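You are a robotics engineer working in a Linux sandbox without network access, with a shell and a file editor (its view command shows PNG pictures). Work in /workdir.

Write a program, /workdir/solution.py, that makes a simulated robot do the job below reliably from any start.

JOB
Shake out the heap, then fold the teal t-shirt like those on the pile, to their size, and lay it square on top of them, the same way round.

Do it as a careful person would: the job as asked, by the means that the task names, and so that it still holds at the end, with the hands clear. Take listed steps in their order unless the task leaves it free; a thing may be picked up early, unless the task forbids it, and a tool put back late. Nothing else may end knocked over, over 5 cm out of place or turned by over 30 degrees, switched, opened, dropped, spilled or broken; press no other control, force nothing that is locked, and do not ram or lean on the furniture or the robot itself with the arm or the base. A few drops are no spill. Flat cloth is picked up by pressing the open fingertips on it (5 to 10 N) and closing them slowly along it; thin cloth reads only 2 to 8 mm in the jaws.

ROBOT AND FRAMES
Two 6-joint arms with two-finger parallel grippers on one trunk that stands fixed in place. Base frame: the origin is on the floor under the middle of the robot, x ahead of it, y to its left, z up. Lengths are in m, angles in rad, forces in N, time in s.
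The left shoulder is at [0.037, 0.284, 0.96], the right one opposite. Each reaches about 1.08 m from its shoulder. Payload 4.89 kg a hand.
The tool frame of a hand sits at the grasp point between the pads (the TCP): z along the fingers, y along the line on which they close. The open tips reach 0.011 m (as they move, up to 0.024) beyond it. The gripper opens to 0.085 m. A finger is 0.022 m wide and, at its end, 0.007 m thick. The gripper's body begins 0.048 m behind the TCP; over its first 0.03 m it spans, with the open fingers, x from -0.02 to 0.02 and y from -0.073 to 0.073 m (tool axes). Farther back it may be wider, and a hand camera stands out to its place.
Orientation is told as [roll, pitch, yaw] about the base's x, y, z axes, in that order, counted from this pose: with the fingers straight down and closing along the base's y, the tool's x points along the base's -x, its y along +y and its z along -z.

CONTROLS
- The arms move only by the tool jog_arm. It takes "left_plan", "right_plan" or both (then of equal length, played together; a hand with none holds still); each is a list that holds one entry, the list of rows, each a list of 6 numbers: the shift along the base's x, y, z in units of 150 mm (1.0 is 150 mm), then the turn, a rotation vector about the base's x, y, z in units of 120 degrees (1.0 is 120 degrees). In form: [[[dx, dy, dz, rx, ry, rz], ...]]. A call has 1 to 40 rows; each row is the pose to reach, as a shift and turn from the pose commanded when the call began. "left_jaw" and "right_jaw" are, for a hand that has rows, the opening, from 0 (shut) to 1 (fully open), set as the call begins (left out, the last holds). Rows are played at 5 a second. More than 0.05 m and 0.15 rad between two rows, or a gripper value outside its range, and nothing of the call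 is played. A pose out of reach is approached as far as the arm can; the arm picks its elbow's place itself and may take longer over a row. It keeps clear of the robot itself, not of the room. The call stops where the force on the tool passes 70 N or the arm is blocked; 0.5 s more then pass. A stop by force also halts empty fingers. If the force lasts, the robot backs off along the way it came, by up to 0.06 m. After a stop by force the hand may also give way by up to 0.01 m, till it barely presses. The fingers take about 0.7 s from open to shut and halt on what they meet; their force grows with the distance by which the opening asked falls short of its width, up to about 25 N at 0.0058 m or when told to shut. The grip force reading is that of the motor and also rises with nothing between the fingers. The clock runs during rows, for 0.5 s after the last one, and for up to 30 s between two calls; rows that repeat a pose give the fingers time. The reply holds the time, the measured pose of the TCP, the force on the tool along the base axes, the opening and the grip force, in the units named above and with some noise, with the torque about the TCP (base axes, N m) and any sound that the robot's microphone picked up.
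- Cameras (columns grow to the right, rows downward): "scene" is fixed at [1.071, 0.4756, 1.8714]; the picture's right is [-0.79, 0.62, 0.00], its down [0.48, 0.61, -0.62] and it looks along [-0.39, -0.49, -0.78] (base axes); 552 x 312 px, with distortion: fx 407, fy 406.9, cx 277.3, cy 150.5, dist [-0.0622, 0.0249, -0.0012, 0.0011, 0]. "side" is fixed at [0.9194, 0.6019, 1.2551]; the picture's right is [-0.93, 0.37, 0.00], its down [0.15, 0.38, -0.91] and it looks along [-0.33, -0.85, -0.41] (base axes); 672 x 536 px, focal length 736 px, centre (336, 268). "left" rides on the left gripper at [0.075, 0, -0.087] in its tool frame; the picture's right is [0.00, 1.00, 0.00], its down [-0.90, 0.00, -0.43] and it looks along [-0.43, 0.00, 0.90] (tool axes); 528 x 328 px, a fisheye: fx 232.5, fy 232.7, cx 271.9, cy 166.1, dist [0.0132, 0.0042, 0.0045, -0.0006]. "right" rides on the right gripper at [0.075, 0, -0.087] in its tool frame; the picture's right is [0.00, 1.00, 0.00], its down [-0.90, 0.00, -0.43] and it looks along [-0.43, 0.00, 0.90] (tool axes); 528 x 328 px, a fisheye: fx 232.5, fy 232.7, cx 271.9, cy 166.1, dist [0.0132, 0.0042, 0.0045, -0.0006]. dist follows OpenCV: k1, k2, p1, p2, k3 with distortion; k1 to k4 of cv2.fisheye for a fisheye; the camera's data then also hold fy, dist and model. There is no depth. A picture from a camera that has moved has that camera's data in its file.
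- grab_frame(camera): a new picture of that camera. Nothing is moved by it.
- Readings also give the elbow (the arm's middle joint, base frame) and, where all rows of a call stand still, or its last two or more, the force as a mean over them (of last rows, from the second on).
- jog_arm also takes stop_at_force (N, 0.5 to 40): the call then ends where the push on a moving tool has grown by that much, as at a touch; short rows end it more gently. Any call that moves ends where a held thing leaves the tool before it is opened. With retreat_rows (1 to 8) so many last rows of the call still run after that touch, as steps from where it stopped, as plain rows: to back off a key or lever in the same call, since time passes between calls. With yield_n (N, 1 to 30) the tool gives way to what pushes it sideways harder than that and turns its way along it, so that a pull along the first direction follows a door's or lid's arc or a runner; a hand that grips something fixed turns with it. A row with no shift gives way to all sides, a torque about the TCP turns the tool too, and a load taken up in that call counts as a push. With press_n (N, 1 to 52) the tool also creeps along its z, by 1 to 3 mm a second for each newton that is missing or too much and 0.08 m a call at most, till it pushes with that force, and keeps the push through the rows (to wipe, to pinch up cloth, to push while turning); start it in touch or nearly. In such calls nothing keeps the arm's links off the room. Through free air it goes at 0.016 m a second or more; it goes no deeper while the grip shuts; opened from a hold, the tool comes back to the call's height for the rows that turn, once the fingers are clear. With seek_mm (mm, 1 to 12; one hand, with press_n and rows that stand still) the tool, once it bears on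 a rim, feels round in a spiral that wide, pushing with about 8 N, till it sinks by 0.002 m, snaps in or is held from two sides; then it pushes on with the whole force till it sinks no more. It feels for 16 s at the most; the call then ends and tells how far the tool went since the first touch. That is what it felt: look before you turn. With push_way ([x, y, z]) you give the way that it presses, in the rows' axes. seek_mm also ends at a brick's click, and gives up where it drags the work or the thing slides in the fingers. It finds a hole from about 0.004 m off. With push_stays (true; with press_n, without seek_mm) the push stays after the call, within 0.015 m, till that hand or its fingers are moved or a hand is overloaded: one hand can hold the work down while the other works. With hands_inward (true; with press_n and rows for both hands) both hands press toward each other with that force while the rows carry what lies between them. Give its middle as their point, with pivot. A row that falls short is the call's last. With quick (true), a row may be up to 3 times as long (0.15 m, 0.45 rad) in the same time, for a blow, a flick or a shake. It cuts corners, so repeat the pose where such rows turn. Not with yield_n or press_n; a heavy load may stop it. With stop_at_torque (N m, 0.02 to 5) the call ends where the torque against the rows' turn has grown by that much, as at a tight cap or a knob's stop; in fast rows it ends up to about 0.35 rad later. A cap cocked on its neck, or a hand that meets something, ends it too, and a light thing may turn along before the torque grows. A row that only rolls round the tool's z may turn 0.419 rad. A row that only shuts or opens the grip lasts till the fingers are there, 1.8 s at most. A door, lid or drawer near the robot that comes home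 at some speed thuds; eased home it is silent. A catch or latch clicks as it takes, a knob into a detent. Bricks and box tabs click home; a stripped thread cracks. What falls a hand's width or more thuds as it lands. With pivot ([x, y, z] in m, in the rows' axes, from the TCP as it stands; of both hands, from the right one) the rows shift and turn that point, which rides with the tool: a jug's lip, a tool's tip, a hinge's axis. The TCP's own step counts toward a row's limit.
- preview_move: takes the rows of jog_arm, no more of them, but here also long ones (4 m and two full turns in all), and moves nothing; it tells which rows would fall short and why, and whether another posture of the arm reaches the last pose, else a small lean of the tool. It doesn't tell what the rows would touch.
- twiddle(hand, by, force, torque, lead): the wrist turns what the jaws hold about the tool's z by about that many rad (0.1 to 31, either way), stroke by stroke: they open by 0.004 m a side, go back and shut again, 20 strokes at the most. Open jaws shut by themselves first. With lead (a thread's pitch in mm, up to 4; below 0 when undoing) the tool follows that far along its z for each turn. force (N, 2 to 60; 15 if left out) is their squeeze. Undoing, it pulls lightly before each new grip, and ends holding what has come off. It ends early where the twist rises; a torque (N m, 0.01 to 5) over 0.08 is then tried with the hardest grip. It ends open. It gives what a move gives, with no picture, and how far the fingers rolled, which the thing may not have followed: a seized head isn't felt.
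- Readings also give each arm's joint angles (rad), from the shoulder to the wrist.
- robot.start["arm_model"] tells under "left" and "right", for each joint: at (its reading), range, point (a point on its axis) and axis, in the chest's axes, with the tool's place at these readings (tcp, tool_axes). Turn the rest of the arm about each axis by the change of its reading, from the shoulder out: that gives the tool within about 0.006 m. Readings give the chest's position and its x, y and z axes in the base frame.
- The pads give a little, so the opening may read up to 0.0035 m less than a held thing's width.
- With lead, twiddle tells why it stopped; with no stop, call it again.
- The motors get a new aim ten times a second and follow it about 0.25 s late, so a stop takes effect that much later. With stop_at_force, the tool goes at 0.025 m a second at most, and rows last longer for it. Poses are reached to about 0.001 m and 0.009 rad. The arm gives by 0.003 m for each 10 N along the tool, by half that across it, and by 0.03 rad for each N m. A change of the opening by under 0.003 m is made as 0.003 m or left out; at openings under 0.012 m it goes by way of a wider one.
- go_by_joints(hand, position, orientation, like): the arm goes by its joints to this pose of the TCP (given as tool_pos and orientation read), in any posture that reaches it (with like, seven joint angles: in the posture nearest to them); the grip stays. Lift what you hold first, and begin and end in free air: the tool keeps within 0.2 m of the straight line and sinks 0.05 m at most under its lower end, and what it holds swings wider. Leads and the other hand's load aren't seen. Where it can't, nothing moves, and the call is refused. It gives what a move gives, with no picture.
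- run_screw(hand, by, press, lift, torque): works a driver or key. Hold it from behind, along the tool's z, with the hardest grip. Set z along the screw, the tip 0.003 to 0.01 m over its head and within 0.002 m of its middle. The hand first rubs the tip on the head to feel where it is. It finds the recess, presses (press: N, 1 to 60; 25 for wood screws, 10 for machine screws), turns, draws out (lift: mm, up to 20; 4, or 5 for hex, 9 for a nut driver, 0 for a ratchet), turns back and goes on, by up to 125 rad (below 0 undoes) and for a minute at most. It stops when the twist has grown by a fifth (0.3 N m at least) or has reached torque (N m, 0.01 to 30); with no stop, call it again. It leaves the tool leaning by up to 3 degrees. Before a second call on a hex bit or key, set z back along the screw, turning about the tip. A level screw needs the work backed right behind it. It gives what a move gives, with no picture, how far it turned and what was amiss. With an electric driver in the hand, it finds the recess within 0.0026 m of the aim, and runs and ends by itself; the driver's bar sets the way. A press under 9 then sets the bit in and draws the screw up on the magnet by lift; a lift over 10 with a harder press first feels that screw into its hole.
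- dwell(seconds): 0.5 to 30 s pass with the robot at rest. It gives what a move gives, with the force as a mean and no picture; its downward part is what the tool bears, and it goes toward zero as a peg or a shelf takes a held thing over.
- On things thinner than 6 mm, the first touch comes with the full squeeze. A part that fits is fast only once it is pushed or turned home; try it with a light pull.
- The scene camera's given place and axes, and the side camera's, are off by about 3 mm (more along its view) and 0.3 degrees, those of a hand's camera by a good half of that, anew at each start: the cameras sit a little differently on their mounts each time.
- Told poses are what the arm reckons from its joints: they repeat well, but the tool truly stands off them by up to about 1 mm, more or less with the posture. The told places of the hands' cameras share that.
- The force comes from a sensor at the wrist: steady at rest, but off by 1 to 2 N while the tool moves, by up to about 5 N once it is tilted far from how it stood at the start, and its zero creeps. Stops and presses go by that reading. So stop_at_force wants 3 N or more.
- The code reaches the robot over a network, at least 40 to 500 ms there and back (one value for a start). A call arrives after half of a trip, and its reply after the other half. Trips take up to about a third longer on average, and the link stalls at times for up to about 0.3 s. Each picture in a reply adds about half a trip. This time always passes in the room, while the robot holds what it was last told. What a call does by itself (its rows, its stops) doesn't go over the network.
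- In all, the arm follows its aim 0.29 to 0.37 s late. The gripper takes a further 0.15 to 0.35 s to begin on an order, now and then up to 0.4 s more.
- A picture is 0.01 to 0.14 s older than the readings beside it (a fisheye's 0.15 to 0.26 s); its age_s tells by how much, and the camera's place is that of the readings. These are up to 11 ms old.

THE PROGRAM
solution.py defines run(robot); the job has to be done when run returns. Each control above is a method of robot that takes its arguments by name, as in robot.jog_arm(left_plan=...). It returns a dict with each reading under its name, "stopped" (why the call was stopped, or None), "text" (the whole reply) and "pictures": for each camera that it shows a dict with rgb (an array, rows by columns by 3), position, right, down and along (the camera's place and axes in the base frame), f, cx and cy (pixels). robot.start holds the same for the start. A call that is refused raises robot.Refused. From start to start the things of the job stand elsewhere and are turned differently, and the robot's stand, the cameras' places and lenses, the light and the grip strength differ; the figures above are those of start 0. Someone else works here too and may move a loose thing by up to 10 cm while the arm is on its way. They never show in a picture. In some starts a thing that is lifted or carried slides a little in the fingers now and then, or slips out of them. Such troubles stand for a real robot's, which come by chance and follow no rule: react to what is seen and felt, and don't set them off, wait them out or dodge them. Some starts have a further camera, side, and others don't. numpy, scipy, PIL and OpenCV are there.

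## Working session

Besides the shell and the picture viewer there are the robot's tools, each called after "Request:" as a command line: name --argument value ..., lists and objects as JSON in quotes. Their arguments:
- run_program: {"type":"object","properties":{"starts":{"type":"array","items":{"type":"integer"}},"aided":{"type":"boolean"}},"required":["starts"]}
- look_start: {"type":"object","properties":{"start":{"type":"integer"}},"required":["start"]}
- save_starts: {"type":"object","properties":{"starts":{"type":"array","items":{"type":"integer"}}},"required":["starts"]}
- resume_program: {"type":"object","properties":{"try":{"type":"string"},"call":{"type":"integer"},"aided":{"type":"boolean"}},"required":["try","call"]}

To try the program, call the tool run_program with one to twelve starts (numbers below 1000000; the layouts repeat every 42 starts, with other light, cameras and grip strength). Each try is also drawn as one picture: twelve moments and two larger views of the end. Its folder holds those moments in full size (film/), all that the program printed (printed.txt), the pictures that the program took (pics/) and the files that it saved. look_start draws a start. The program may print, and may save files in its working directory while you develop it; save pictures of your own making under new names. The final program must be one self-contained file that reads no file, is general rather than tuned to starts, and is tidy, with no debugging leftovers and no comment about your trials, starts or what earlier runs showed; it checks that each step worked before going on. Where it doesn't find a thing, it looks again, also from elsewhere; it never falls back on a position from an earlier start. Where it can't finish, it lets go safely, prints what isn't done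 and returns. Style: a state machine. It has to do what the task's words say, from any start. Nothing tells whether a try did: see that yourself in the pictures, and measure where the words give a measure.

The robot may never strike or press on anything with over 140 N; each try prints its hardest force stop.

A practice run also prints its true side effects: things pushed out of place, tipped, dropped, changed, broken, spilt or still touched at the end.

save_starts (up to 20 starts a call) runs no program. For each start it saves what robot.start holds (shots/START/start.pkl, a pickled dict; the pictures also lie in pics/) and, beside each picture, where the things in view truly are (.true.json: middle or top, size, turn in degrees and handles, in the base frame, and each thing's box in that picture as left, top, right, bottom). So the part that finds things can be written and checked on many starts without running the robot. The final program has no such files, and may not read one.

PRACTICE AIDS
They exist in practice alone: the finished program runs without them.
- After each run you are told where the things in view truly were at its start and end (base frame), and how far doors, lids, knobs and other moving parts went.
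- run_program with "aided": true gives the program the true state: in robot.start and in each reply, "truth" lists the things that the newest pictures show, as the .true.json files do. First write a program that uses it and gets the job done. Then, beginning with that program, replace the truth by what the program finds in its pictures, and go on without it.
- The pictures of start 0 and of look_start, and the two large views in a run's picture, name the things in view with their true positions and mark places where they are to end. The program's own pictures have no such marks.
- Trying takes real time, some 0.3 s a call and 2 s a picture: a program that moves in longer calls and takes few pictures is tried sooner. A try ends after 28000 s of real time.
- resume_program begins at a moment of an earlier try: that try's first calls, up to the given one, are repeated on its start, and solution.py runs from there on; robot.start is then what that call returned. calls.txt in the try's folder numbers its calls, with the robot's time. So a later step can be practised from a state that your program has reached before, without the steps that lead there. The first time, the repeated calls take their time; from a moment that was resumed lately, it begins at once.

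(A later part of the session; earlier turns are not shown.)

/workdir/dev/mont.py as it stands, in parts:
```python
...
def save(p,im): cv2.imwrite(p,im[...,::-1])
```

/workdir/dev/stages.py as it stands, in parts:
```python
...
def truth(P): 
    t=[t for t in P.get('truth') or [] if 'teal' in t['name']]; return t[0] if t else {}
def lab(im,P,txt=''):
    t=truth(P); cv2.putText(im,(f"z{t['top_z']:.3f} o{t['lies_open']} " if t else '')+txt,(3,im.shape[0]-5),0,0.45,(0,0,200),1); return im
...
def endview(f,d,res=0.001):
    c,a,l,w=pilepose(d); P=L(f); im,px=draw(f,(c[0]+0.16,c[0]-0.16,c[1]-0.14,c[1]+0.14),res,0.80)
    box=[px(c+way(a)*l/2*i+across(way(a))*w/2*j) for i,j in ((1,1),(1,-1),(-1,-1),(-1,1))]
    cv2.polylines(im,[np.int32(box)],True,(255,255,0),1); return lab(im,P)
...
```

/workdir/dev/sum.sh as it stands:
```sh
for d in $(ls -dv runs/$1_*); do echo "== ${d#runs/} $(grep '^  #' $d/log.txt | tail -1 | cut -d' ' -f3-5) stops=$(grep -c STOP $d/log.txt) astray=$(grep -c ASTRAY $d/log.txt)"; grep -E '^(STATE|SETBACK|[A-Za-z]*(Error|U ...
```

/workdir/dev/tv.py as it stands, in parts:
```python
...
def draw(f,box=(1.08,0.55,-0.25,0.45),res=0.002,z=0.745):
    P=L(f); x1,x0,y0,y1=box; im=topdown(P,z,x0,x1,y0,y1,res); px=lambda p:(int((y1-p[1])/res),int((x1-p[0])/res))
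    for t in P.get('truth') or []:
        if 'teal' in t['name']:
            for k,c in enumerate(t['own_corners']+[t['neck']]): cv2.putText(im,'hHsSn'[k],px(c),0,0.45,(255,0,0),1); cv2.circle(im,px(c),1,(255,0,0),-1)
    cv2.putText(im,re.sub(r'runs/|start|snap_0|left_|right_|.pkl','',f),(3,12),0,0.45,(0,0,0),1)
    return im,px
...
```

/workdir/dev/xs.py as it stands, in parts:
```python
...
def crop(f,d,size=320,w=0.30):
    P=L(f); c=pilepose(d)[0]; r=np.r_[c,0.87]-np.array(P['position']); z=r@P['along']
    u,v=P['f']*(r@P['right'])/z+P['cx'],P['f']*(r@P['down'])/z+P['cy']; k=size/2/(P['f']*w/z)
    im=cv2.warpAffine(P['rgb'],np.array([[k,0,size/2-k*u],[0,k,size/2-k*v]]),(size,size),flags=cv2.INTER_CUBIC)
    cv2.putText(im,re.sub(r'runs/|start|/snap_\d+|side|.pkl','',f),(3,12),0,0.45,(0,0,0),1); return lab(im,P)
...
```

Request:
run_program --starts '[13,16,20,25,26,30,34,35,36,37,38,39]' --aided true

```text
start 13: the program ran to its end; ended at 403 s after 168 calls; force stops 0; side effects: none; picture: runs/013_start13/film.png
truly, at the start (base frame, m): teal t-shirt middle [0.778, -0.043, 0.77], its own corners (two of the hem, then the upper outer ends) [[0.849, -0.035, 0.742], [0.794, -0.041, 0.741], [0.742, 0.059, 0.741], [0.838, -0.118, 0.741]], the middle of its top edge [0.691, -0.016, 0.744], 20% lying open
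truly, at the end (base frame, m): teal t-shirt middle [0.794, -0.089, 0.772], its own corners (two of the hem, then the upper outer ends) [[0.774, -0.104, 0.742], [0.836, -0.017, 0.741], [0.756, -0.078, 0.778], [0.713, -0.058, 0.741]], the middle of its top edge [0.801, -0.085, 0.782], 18% lying open

start 16: the program ran to its end; ended at 720 s after 301 calls; force stops 0; side effects: none; picture: runs/013_start16/film.png
truly, at the start (base frame, m): teal t-shirt middle [0.778, -0.042, 0.77], its own corners (two of the hem, then the upper outer ends) [[0.849, -0.034, 0.742], [0.794, -0.041, 0.741], [0.742, 0.059, 0.741], [0.838, -0.118, 0.741]], the middle of its top edge [0.691, -0.016, 0.744], 20% lying open
truly, at the end (base frame, m): teal t-shirt middle [0.812, -0.095, 0.764], its own corners (two of the hem, then the upper outer ends) [[0.753, -0.059, 0.749], [0.811, -0.114, 0.742], [0.883, -0.073, 0.741], [0.876, -0.132, 0.771]], the middle of its top edge [0.818, -0.084, 0.791], 20% lying open

start 20: the program ran to its end; ended at 429 s after 203 calls; force stops 0; side effects: none; picture: runs/013_start20/film.png
truly, at the start (base frame, m): teal t-shirt middle [0.796, -0.017, 0.77], its own corners (two of the hem, then the upper outer ends) [[0.725, -0.025, 0.742], [0.78, -0.018, 0.741], [0.832, -0.119, 0.741], [0.736, 0.058, 0.741]], the middle of its top edge [0.883, -0.044, 0.744], 20% lying open; folded orange t-shirt middle [0.926, -0.358, 0.771], turned -70.0 degrees
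truly, at the end (base frame, m): teal t-shirt middle [0.789, -0.056, 0.769], its own corners (two of the hem, then the upper outer ends) [[0.739, -0.068, 0.742], [0.8, -0.066, 0.742], [0.855, -0.081, 0.741], [0.71, 0.009, 0.762]], the middle of its top edge [0.797, -0.042, 0.78], 19% lying open

start 25: the program ran to its end; ended at 326 s after 147 calls; force stops 0; side effects: none; picture: runs/013_start25/film.png
truly, at the start (base frame, m): teal t-shirt middle [0.778, -0.043, 0.77], its own corners (two of the hem, then the upper outer ends) [[0.849, -0.035, 0.742], [0.794, -0.041, 0.741], [0.742, 0.059, 0.741], [0.838, -0.118, 0.741]], the middle of its top edge [0.691, -0.016, 0.744], 20% lying open
truly, at the end (base frame, m): teal t-shirt middle [0.785, -0.047, 0.77], its own corners (two of the hem, then the upper outer ends) [[0.801, -0.069, 0.742], [0.807, 0.054, 0.742], [0.747, -0.073, 0.781], [0.694, -0.004, 0.741]], the middle of its top edge [0.784, -0.048, 0.778], 20% lying open

start 26: the program ran to its end; ended at 592 s after 253 calls; force stops 0; side effects: none; picture: runs/013_start26/film.png
truly, at the start (base frame, m): teal t-shirt middle [0.796, -0.017, 0.77], its own corners (two of the hem, then the upper outer ends) [[0.725, -0.025, 0.742], [0.78, -0.018, 0.741], [0.832, -0.119, 0.741], [0.736, 0.058, 0.741]], the middle of its top edge [0.883, -0.044, 0.744], 20% lying open; folded orange t-shirt middle [0.825, -0.406, 0.771], turned -70.0 degrees; folded blue t-shirt middle [0.833, -0.397, 0.75], turned -72.0 degrees
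truly, at the end (base frame, m): teal t-shirt middle [0.801, -0.093, 0.772], its own corners (two of the hem, then the upper outer ends) [[0.727, -0.068, 0.754], [0.85, 0.013, 0.751], [0.774, -0.076, 0.782], [0.85, -0.105, 0.771]], the middle of its top edge [0.808, -0.069, 0.783], 18% lying open

start 30: the program ran to its end; ended at 442 s after 195 calls; force stops 0; side effects: none; picture: runs/013_start30/film.png
truly, at the start (base frame, m): teal t-shirt middle [0.796, -0.017, 0.77], its own corners (two of the hem, then the upper outer ends) [[0.725, -0.025, 0.742], [0.78, -0.019, 0.741], [0.832, -0.119, 0.741], [0.736, 0.058, 0.741]], the middle of its top edge [0.883, -0.044, 0.744], 20% lying open
truly, at the end (base frame, m): teal t-shirt middle [0.789, -0.08, 0.772], its own corners (two of the hem, then the upper outer ends) [[0.751, -0.046, 0.741], [0.831, 0.006, 0.743], [0.743, -0.077, 0.787], [0.849, -0.082, 0.778]], the middle of its top edge [0.806, -0.05, 0.774], 17% lying open

start 34: the program ran to its end; ended at 361 s after 164 calls; force stops 0; side effects: none; picture: runs/013_start34/film.png
truly, at the start (base frame, m): teal t-shirt middle [0.796, -0.017, 0.77], its own corners (two of the hem, then the upper outer ends) [[0.725, -0.025, 0.742], [0.78, -0.018, 0.741], [0.832, -0.119, 0.741], [0.736, 0.058, 0.741]], the middle of its top edge [0.883, -0.044, 0.744], 20% lying open; folded orange t-shirt middle [0.904, -0.412, 0.771], turned -98.0 degrees; folded blue t-shirt middle [0.914, -0.416, 0.75], turned -101.0 degrees
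truly, at the end (base frame, m): teal t-shirt middle [0.797, -0.056, 0.767], its own corners (two of the hem, then the upper outer ends) [[0.802, 0.011, 0.741], [0.713, -0.036, 0.742], [0.843, -0.103, 0.762], [0.872, -0.039, 0.741]], the middle of its top edge [0.782, -0.09, 0.749], 23% lying open

start 35: the program ran to its end; ended at 337 s after 153 calls; force stops 0; side effects: none; picture: runs/013_start35/film.png
truly, at the start (base frame, m): teal t-shirt middle [0.796, -0.017, 0.77], its own corners (two of the hem, then the upper outer ends) [[0.725, -0.025, 0.742], [0.78, -0.019, 0.741], [0.832, -0.119, 0.741], [0.736, 0.058, 0.741]], the middle of its top edge [0.883, -0.044, 0.744], 20% lying open
truly, at the end (base frame, m): teal t-shirt middle [0.782, 0.0, 0.769], its own corners (two of the hem, then the upper outer ends) [[0.792, -0.01, 0.742], [0.842, 0.063, 0.741], [0.751, -0.009, 0.791], [0.694, 0.064, 0.741]], the middle of its top edge [0.823, 0.027, 0.778], 20% lying open

start 36: the program ran to its end; ended at 279 s after 131 calls; force stops 0; side effects: none; picture: runs/013_start36/film.png
truly, at the start (base frame, m): teal t-shirt middle [0.778, -0.043, 0.77], its own corners (two of the hem, then the upper outer ends) [[0.849, -0.035, 0.742], [0.794, -0.041, 0.741], [0.742, 0.059, 0.741], [0.838, -0.118, 0.741]], the middle of its top edge [0.691, -0.016, 0.744], 20% lying open; folded orange t-shirt middle [0.804, -0.288, 0.771], turned -107.0 degrees
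truly, at the end (base frame, m): teal t-shirt middle [0.792, 0.028, 0.764], its own corners (two of the hem, then the upper outer ends) [[0.792, 0.101, 0.742], [0.737, 0.059, 0.745], [0.845, -0.028, 0.748], [0.751, -0.044, 0.775]], the middle of its top edge [0.79, -0.023, 0.742], 22% lying open

start 37: the program ran to its end; ended at 313 s after 150 calls; force stops 0; side effects: none; picture: runs/013_start37/film.png
truly, at the start (base frame, m): teal t-shirt middle [0.778, -0.043, 0.77], its own corners (two of the hem, then the upper outer ends) [[0.849, -0.035, 0.742], [0.794, -0.041, 0.741], [0.742, 0.059, 0.741], [0.838, -0.118, 0.741]], the middle of its top edge [0.691, -0.016, 0.744], 20% lying open
truly, at the end (base frame, m): teal t-shirt middle [0.797, 0.052, 0.768], its own corners (two of the hem, then the upper outer ends) [[0.803, 0.136, 0.741], [0.773, 0.063, 0.75], [0.829, 0.009, 0.769], [0.841, 0.089, 0.741]], the middle of its top edge [0.8, -0.012, 0.744], 21% lying open

start 38: the program ran to its end; ended at 557 s after 250 calls; force stops 0; side effects: none; picture: runs/013_start38/film.png
truly, at the start (base frame, m): teal t-shirt middle [0.796, -0.017, 0.77], its own corners (two of the hem, then the upper outer ends) [[0.725, -0.025, 0.742], [0.78, -0.019, 0.741], [0.832, -0.119, 0.741], [0.736, 0.058, 0.741]], the middle of its top edge [0.883, -0.044, 0.744], 20% lying open; folded orange t-shirt middle [0.75, -0.392, 0.771], turned -90.0 degrees; folded blue t-shirt middle [0.76, -0.39, 0.75], turned -93.0 degrees
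truly, at the end (base frame, m): teal t-shirt middle [0.801, -0.066, 0.767], its own corners (two of the hem, then the upper outer ends) [[0.846, -0.05, 0.742], [0.751, 0.025, 0.746], [0.758, -0.091, 0.741], [0.769, -0.105, 0.78]], the middle of its top edge [0.793, -0.081, 0.749], 21% lying open

start 39: the program ran to its end; ended at 369 s after 180 calls; force stops 0; side effects: none; picture: runs/013_start39/film.png
truly, at the start (base frame, m): teal t-shirt middle [0.778, -0.043, 0.77], its own corners (two of the hem, then the upper outer ends) [[0.849, -0.035, 0.742], [0.794, -0.041, 0.741], [0.742, 0.059, 0.741], [0.838, -0.118, 0.741]], the middle of its top edge [0.691, -0.016, 0.744], 20% lying open; folded orange t-shirt middle [0.771, -0.414, 0.771], turned -84.0 degrees; folded blue t-shirt middle [0.783, -0.406, 0.75], turned -87.0 degrees
truly, at the end (base frame, m): teal t-shirt middle [0.79, -0.096, 0.773], its own corners (two of the hem, then the upper outer ends) [[0.737, -0.05, 0.742], [0.804, -0.008, 0.742], [0.739, -0.095, 0.791], [0.842, -0.114, 0.767]], the middle of its top edge [0.807, -0.051, 0.779], 17% lying open
```

```bash
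cd /workdir && bash dev/sum.sh 013 | cut -c1-420; for s in 13 16 20 25 26 30 34 35 36 37 38 39; do echo "== $s $(grep -m1 '^{' runs/013_start$s/log.txt | cut -c1-150)"; grep -E '^(hem grip|fold grip|packet|regrip|take off|push_way|SETBACK|survey|pile after)' runs/013_start$s/log.txt | cut -c1-70 | tr '\n' ';'; echo; done
```

```text
== 013_start13 #167 t=401.8 real=2053 stops=1 astray=6
survey 0;SO 39;SP 66;HS 95;HS 128;HS 155;fold_side 185;fold_side 207;HALF 226;place 251;verify 291;tidy 295;verify 315;tidy 318;verify 329;tidy 332;verify 343;tidy 346;verify 357;tidy 361;verify 372;take_off 374;PD 385;
== 013_start16 #300 t=719.9 real=3311 stops=3 astray=5
survey 1;SO 37;SP 83;HS 111;HS 140;fold_side 168;fold_side 188;!the side folds are uneven;PD 204;SO 208;SP 229;HS 257;HS 286;HS 312;HS 340;HS 370;HS 398;HS 425;HS 452;SO 479;SP 499;HS 527;HS 556;fold_side 584;fold_side 603;HALF 620;place 643;verify 674;tidy 678;verify 694;take_off 697;PD 705;
== 013_start20 #202 t=428.9 real=2243 stops=2 astray=5
survey 0;SO 35;SP 79;HS 104;SO 133;SP 154;SO 180;SP 199;HS 225;fold_side 251;fold_side 270;HALF 286;place 305;verify 340;tidy 344;verify 360;tidy 363;verify 371;tidy 374;verify 383;tidy 385;verify 394;tidy 397;verify 405;take_off 408;PD 414;
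== 013_start25 #146 t=325.1 real=1787 stops=0 astray=5
survey 0;SO 41;SP 87;HS 114;fold_side 143;fold_side 164;HALF 181;place 202;verify 237;tidy 241;verify 259;tidy 262;verify 272;tidy 274;verify 284;tidy 287;verify 297;take_off 300;PD 308;
== 013_start26 #252 t=591.8 real=3098 stops=5 astray=8
survey 1;SO 36;SP 61;SO 88;SP 109;HS 136;SO 163;SP 185;HS 213;HS 239;fold_side 266;SO 285;SP 306;SO 334;SP 355;HS 383;HS 412;fold_side 438;fold_side 457;HALF 475;place 498;verify 533;tidy 537;verify 553;tidy 556;verify 565;take_off 568;PD 577;
== 013_start30 #194 t=441.7 real=2320 stops=1 astray=6
survey 0;SO 39;SP 61;SO 89;SP 110;SO 136;SP 156;!a pinch closed on nothing;PD 165;SO 177;SP 197;HS 223;HS 250;fold_side 276;fold_side 298;HALF 315;place 337;verify 370;tidy 373;verify 390;tidy 392;verify 402;tidy 404;verify 413;take_off 416;PD 427;
== 013_start34 #163 t=361.0 real=1949 stops=1 astray=6
survey 0;SO 37;SP 61;SO 88;SP 107;HS 134;HS 162;HS 189;fold_side 216;fold_side 234;HALF 250;place 269;verify 304;tidy 307;verify 323;tidy 326;verify 335;take_off 337;PD 345;
== 013_start35 #152 t=336.5 real=1940 stops=2 astray=9
survey 1;SO 35;SP 57;HS 83;HS 112;HS 141;fold_side 169;fold_side 190;HALF 207;place 230;verify 263;tidy 267;verify 283;tidy 286;verify 295;tidy 298;verify 307;take_off 310;PD 321;
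== 013_start36 #130 t=278.3 real=1692 stops=1 astray=5
survey 0;SO 34;SP 81;HS 107;fold_side 134;fold_side 153;HALF 169;place 188;verify 219;tidy 222;verify 238;tidy 241;verify 249;take_off 252;PD 263;
== 013_start37 #149 t=312.3 real=1666 stops=0 astray=5
survey 0;SO 34;SP 75;HS 101;fold_side 128;HS 146;fold_side 174;fold_side 192;HALF 208;place 227;verify 259;tidy 262;verify 277;tidy 280;verify 289;take_off 291;PD 298;
== 013_start38 #249 t=557.0 real=2587 stops=2 astray=5
survey 1;SO 36;SP 78;HS 105;HS 134;fold_side 161;HS 180;fold_side 205;HS 224;fold_side 250;HS 268;fold_side 294;SO 313;SP 333;HS 360;HS 385;fold_side 410;fold_side 428;HALF 444;place 467;verify 498;tidy 501;verify 518;tidy 521;verify 530;take_off 533;PD 542;
== 013_start39 #179 t=368.8 real=2042 stops=1 astray=6
survey 0;SO 33;SP 57;HS 83;HS 110;HS 134;fold_side 160;HS 178;fold_side 203;fold_side 221;HALF 237;place 259;verify 293;tidy 296;verify 312;tidy 314;verify 323;tidy 325;verify 333;tidy 336;verify 344;take_off 347;PD 355;
== 13 {}
survey 0.741 0.779 [ 0.872 -0.397] 23.0 0.219 0.185 0.0;hem grip 3.6 6.7;packet 0.218 0.181 0.003 0.953 [0.184 0.182 0.18  0.178 0.18  0.182 0.;fold grip 6.5 0.51 [ 0.742 -0.019  0.746];take off 4.3 [ 0.868 -0.392  0.794];pile after [ 0.873 -0.396] 23.5 0.221 0.185;
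== 16 {'FOLD_PRESS': 9, 'HEM_DEEP': 0.018, 'HEM_OPEN': 0.06, 'PUSH': {'push_way': [0, 0, -1]}}
survey 0.741 0.779 [ 0.839 -0.401] 17.0 0.222 0.186 0.0;SETBACK the side folds are uneven;hem grip 5.6 7.2;packet 0.208 0.173 0.002 0.96 [0.172 0.169 0.17  0.172 0.174 0.173 0.1;fold grip 7.9 0.39 [0.733 0.005 0.747];take off 4.9 [ 0.835 -0.402  0.793];pile after [ 0.84 -0.4 ] 18.0 0.224 0.187;
== 20 {}
survey 0.74 0.779 [ 0.921 -0.362] 21.5 0.22 0.185 0.029;hem grip 3.6 6.0;packet 0.218 0.183 0.003 0.943 [0.184 0.184 0.184 0.184 0.182 0.18  0.;fold grip 6.9 0.36 [0.742 0.007 0.746];take off 3.6 [ 0.923 -0.367  0.795];pile after [ 0.919 -0.364] 23.0 0.219 0.185;
== 25 {'HEM_DEEP': 0.018, 'HEM_OPEN': 0.06}
survey 0.741 0.778 [ 0.974 -0.356] 30.5 0.22 0.185 0.039;hem grip 6.1 6.5;packet 0.213 0.174 0.005 0.934 [0.182 0.18  0.18  0.176 0.174 0.17  0.;fold grip 7.9 0.54 [0.745 0.037 0.748];take off 4.3 [ 0.972 -0.352  0.794];pile after [ 0.975 -0.356] 32.0 0.22 0.185;
== 26 {'FOLD_TIP': 0.0, 'PUSH': {'push_way': [0, 0, -1]}}
survey 0.742 0.78 [ 0.819 -0.414] 21.5 0.218 0.184 0.0;hem grip 3.1 4.7;packet 0.22 0.185 0.002 0.941 [0.187 0.186 0.186 0.187 0.186 0.182 0.1;fold grip 6.0 0.54 [ 0.751 -0.019  0.747];take off 4.7 [ 0.814 -0.421  0.793];pile after [ 0.82  -0.411] 20.5 0.22 0.187;
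== 30 {'FOLD_PRESS': 9, 'DEEP': 0.026, 'FOLD_OPEN': 0.07, 'HEM_DEEP': 0.018, 'HEM_OPEN': 0.06}
survey 0.741 0.779 [ 0.969 -0.372] 22.5 0.219 0.187 0.019;SETBACK a pinch closed on nothing;hem grip 6.4 6.0;packet 0.198 0.179 0.004 0.969 [0.184 0.182 0.18  0.178 0.178 0.176 0.;fold grip 9.6 0.42 [0.741 0.008 0.747];take off 7.6 [ 0.962 -0.376  0.792];pile after [ 0.966 -0.374] 22.5 0.22 0.187;
== 34 {}
survey 0.741 0.778 [ 0.896 -0.414] -7.5 0.219 0.185 0.0;hem grip 3.1 4.3;packet 0.207 0.186 0.003 0.967 [0.181 0.182 0.184 0.185 0.187 0.189 0.;fold grip 7.4 0.0 [ 0.739 -0.009  0.746];take off 4.7 [ 0.896 -0.413  0.793];pile after [ 0.897 -0.414] -6.5 0.221 0.186;
== 35 {'FOLD_PRESS': 9, 'HEM_DEEP': 0.018, 'HEM_OPEN': 0.06, 'PUSH': {'push_way': [0, 0, -1]}}
survey 0.741 0.779 [ 0.898 -0.314] 31.0 0.219 0.184 0.087;hem grip 7.0 6.6;packet 0.206 0.171 0.005 0.974 [0.176 0.174 0.172 0.172 0.17  0.17  0.;fold grip 7.0 0.36 [0.734 0.075 0.747];take off 6.2 [ 0.896 -0.312  0.792];pile after [ 0.901 -0.312] 33.0 0.221 0.186;
== 36 {'FOLD_TIP': 0.0}
survey 0.741 0.779 [ 0.799 -0.286] -18.0 0.22 0.186 0.091;hem grip 3.9 4.4;packet 0.213 0.178 0.004 0.974 [0.186 0.184 0.18  0.178 0.178 0.178 0.;fold grip 7.1 0.0 [0.737 0.072 0.747];take off 7.1 [ 0.791 -0.287  0.793];pile after [ 0.8   -0.287] -17.5 0.222 0.187;
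== 37 {'DEEP': 0.028, 'FOLD_OPEN': 0.075, 'GATHER': 0.031, 'HEM_DEEP': 0.018, 'HEM_OPEN': 0.06}
survey 0.741 0.779 [ 0.92  -0.291] -33.0 0.221 0.188 0.103;hem grip 5.2 4.0;packet 0.212 0.176 0.004 0.948 [0.176 0.172 0.172 0.174 0.174 0.176 0.;fold grip 7.6 0.0 [0.738 0.093 0.746];take off 3.2 [ 0.916 -0.288  0.795];pile after [ 0.92 -0.29] -32.5 0.221 0.186;
== 38 {'FOLD_TIP': 0.2, 'PUSH': {'push_way': [0, 0, -1]}}
survey 0.741 0.779 [ 0.744 -0.399] 1.0 0.22 0.186 0.0;hem grip 8.4 6.8;packet 0.205 0.186 0.003 0.951 [0.182 0.184 0.184 0.186 0.188 0.188 0.;fold grip 8.0 0.0 [0.743 0.001 0.746];take off 4.4 [ 0.748 -0.398  0.793];pile after [ 0.746 -0.397] 0.0 0.222 0.188;
== 39 {'PITCH': 0.9, 'HEM_DEEP': 0.018, 'HEM_OPEN': 0.06}
survey 0.741 0.78 [ 0.767 -0.417] 6.0 0.219 0.186 0.0;hem grip 3.7 6.9;packet 0.208 0.176 0.001 0.952 [0.176 0.176 0.178 0.178 0.178 0.176 0.;fold grip 6.9 0.3 [ 0.745 -0.007  0.747];take off 5.3 [ 0.764 -0.419  0.795];pile after [ 0.769 -0.416] 6.0 0.222 0.187;
```

```bash
cd /workdir && cat > dev/ends2.py <<'EOF'
exec(open('dev/xs.py').read().split("rows=[]")[0])
def line(d):
    fs=sorted(glob.glob(d+'/snap_*')); g=lambda p:[f for f in fs if p in f]; ims=[]
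    for f in g('left_fold_in')[-1:]:
        t=truth(L(f)); y=t['centre'][1] if t else 0.1; ims.append(lab(draw(f,(0.90,0.58,y-0.14,y+0.14),0.001,0.76)[0],L(f)))
    v=g('right_verify'); v=v if len(v)<=4 else v[:3]+v[-1:]
    for f in v: ims.append(endview(f,d))
    ims+=[ims[-1]*0]*(4-len(v))
    for f in g('side_end')[-1:]: ims.append(crop(f,d,320,0.17))
    return np.hstack([cv2.copyMakeBorder(i[:320],0,max(0,320-i.shape[0]),0,2,0) for i in ims]) if ims else None
rows=[r for i in sys.argv[2].split(',') if (r:=line(f'runs/{sys.argv[1]}_start{i}')) is not None]
W=max(r.shape[1] for r in rows); save(sys.argv[3],np.vstack([cv2.copyMakeBorder(r,0,0,0,W-r.shape[1],0) for r in rows]))
EOF
python3 dev/ends2.py 013 13,16,20,25,26,30 view/t.png; python3 dev/ends2.py 013 34,35,36,37,38,39 view/t2.png; for s in 13 16 20 25 26 30 34 35 36 37 38 39; do echo "== $s"; grep -E '^(placed)' runs/013_start$s/log.txt | cut -c8-170 | sed 's/  */ /g;s/0\.0/.0/g'; done
```

```text
== 13
[ .026 -.005 -.016 .007] 0.227 0.18 .003 0.891 .046 .004 [-.012 -.011 .019 .002 -.003 .008 -.01 ]
[ .032 -.007 -.02 .008] 0.229 0.178 .003 0.905 .045 .005 [-.02 -.017 .025 .004 -0. .009 -.011]
[ .028 -.005 -.006 .011] 0.237 0.181 .006 0.911 .065 .005 [-.006 -.007 .015 .001 -.001 .008 -.013]
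[ .019 -.003 .003 .011] 0.237 0.182 .005 0.917 .085 .005 [-.002 -0. .007 0. -0. .011 -.013]
[ .019 -.003 .002 .011] 0.237 0.182 .004 0.924 .075 .005 [-.002 -.001 .007 0. -0. .007 -.013]
[ .017 -.003 .005 .012] 0.237 0.181 .004 0.926 .089 .005 [ 0. .001 .004 0. .001 .009 -.015]
== 16
[-.012 -.006 .003 -.002] 0.212 0.172 .005 0.958 -.024 .004 [ .011 .009 -.009 .001 -.005 .001 .002]
[ .002 -.004 -.003 -.002] 0.219 0.177 .003 0.948 -.04 .005 [ 0. -0. .001 .005 -.003 .001 .003]
== 20
[-.011 -.003 .024 -.001] 0.232 0.17 .01 0.875 -.03 .004 [ .022 .026 -.019 .001 -.001 .012 .015]
[ .002 -.002 .017 -.002] 0.238 0.167 .01 0.897 -.05 .005 [ .011 .011 -.008 .007 -.001 .005 .014]
[ .001 -.002 .017 -.001] 0.238 0.173 .004 0.892 -.04 .005 [ .013 .011 -.009 .007 -.002 .006 .007]
[ .004 -.002 .016 -.001] 0.239 0.173 .006 0.883 -.027 .005 [ .007 .012 -.007 .007 -.002 .006 .004]
[ .006 -0. .011 -.001] 0.237 0.174 .005 0.888 -.052 .005 [ .005 .005 -.003 .008 -.002 .002 .006]
[ .008 .001 .008 -.007] 0.235 0.172 .006 0.904 -.004 .005 [ .003 .004 -.001 .001 .004 .001 .007]
== 25
[-.012 -.009 .011 .005] 0.218 0.173 .009 0.904 -.0 .004 [ .016 .02 -.013 .002 -.01 .013 -.004]
[ .001 -.018 .008 .006] 0.228 0.171 .002 0.922 -.01 .005 [ .006 .007 -.005 .013 -.01 .012 -.008]
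[ .001 -.006 .006 .002] 0.228 0.178 .003 0.905 .044 .005 [ .005 .005 -.003 0. -.005 .011 -.005]
[ 0. -.004 .006 .001] 0.227 0.18 .002 0.904 .023 .005 [ .007 .008 -.004 0. -.003 .006 -.002]
[ .001 -.005 .006 .001] 0.227 0.18 .002 0.905 .009 .005 [ .006 .005 -.004 .001 -.003 .005 -.002]
== 26
[-.001 .009 .002 .004] 0.218 0.194 .004 0.909 -.016 .004 [ .006 .003 -.003 .002 -0. -.003 .008]
[ .007 .008 -.002 .005] 0.224 0.19 .005 0.93 -.045 .005 [-.003 -.005 .004 .009 -0. -.003 .005]
[ .007 .01 -.002 .004] 0.222 0.196 .003 0.925 -.029 .005 [-.002 -.006 .004 .002 .002 -.004 .006]
== 30
[-.005 .002 -.002 -.002] 0.217 0.177 .012 0.934 -.091 .004 [ .004 .005 -.003 -.004 -.004 -.007 .013]
[ .011 .007 -.009 -.004] 0.224 0.179 .004 0.93 -0.11 .005 [-.008 -.011 .009 -.003 -0. -.011 .015]
[ .01 .002 -.007 -.001] 0.22 0.184 .003 0.939 -.055 .005 [-.006 -.008 .007 .003 -.001 -.004 .002]
[ .009 .001 -.004 -.001] 0.222 0.182 .004 0.944 -.065 .004 [-.005 -.005 .006 .004 -.002 -.004 .004]
== 34
[-.004 .004 .002 -.004] 0.218 0.176 .01 0.954 .02 .005 [ .005 .009 -.005 -.004 .01 .001 .01 ]
[ .006 .002 .001 -.004] 0.227 0.177 .006 0.945 -.0 .005 [-.002 .001 .001 .001 .003 -0. .009]
[ .006 -.001 .005 .001] 0.228 0.181 .001 0.949 .04 .005 [ 0. .005 -.001 .001 .003 .005 -.001]
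== 35
[-.005 -.013 .005 .002] 0.217 0.166 .006 0.937 .047 .004 [ .007 .01 -.006 .008 -.006 .017 -.008]
[ .006 -.016 .001 .004] 0.227 0.167 .002 0.936 .055 .005 [-.002 -.001 .001 .01 -.006 .017 -.01 ]
[ .004 -.014 .003 .001] 0.224 0.17 .002 0.938 .035 .005 [-0. .003 -.001 .008 -.002 .01 -.007]
[ .002 -.01 .003 -.001] 0.224 0.169 .004 0.949 .02 .004 [ 0. .002 -.002 .005 .004 .006 -.002]
== 36
[-.006 .001 .011 .004] 0.223 0.176 .01 0.911 .026 .005 [ .013 .009 -.01 -.003 -.006 .014 .008]
[ .007 -.002 -.002 .002] 0.226 0.179 .005 0.931 .053 .005 [-.002 -.005 .003 -0. -.005 .012 -.002]
[ .006 -0. .001 0. ] 0.227 0.185 .003 0.919 -.003 .005 [ .001 -.003 .002 0. -.001 .003 .004]
== 37
[-.006 -.003 .006 -.002] 0.223 0.168 .01 0.93 -.078 .005 [ .011 .009 -.008 .001 -.005 -.003 .014]
[ .006 -.005 -0. -.005] 0.228 0.17 .004 0.949 -.058 .005 [ .001 -.004 .002 .001 -.001 -.002 .01 ]
[ .005 -.007 .002 -.005] 0.229 0.172 .003 0.943 -.018 .005 [ .002 -.002 0. 0. -.002 .003 .007]
== 38
[-.011 .006 .012 -.005] 0.215 0.18 .003 0.959 -.08 .005 [ .016 .012 -.012 .002 .005 -.007 .015]
[ .003 .006 .008 -.004] 0.228 0.182 .003 0.937 -.075 .005 [ .006 .004 -.004 .005 .005 -.007 .011]
[.001 .006 .005 .002] 0.227 0.188 .005 0.941 -.035 .005 [ .005 .002 -.003 .005 .003 -.007 -.001]
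== 39
[-.017 -.001 .033 -.003] 0.232 0.159 .02 0.92 .091 .005 [ .031 .03 -.027 -.004 .002 .019 .006]
[-.001 -.006 .004 .001] 0.222 0.174 .005 0.935 .027 .005 [ .005 .004 -.003 .002 -.004 .012 -.001]
[-.001 -.004 .009 .001] 0.227 0.171 .011 0.926 .002 .005 [ .009 .008 -.007 0. -.004 .007 .003]
[ 0. -.004 .001 .001] 0.221 0.177 .004 0.932 .018 .005 [ .003 .002 -.002 0. -.004 .009 0. ]
[-0. -.004 .002 -.001] 0.221 0.174 .005 0.937 .001 .005 [ .002 .003 -.002 0. -.004 .006 .002]
```

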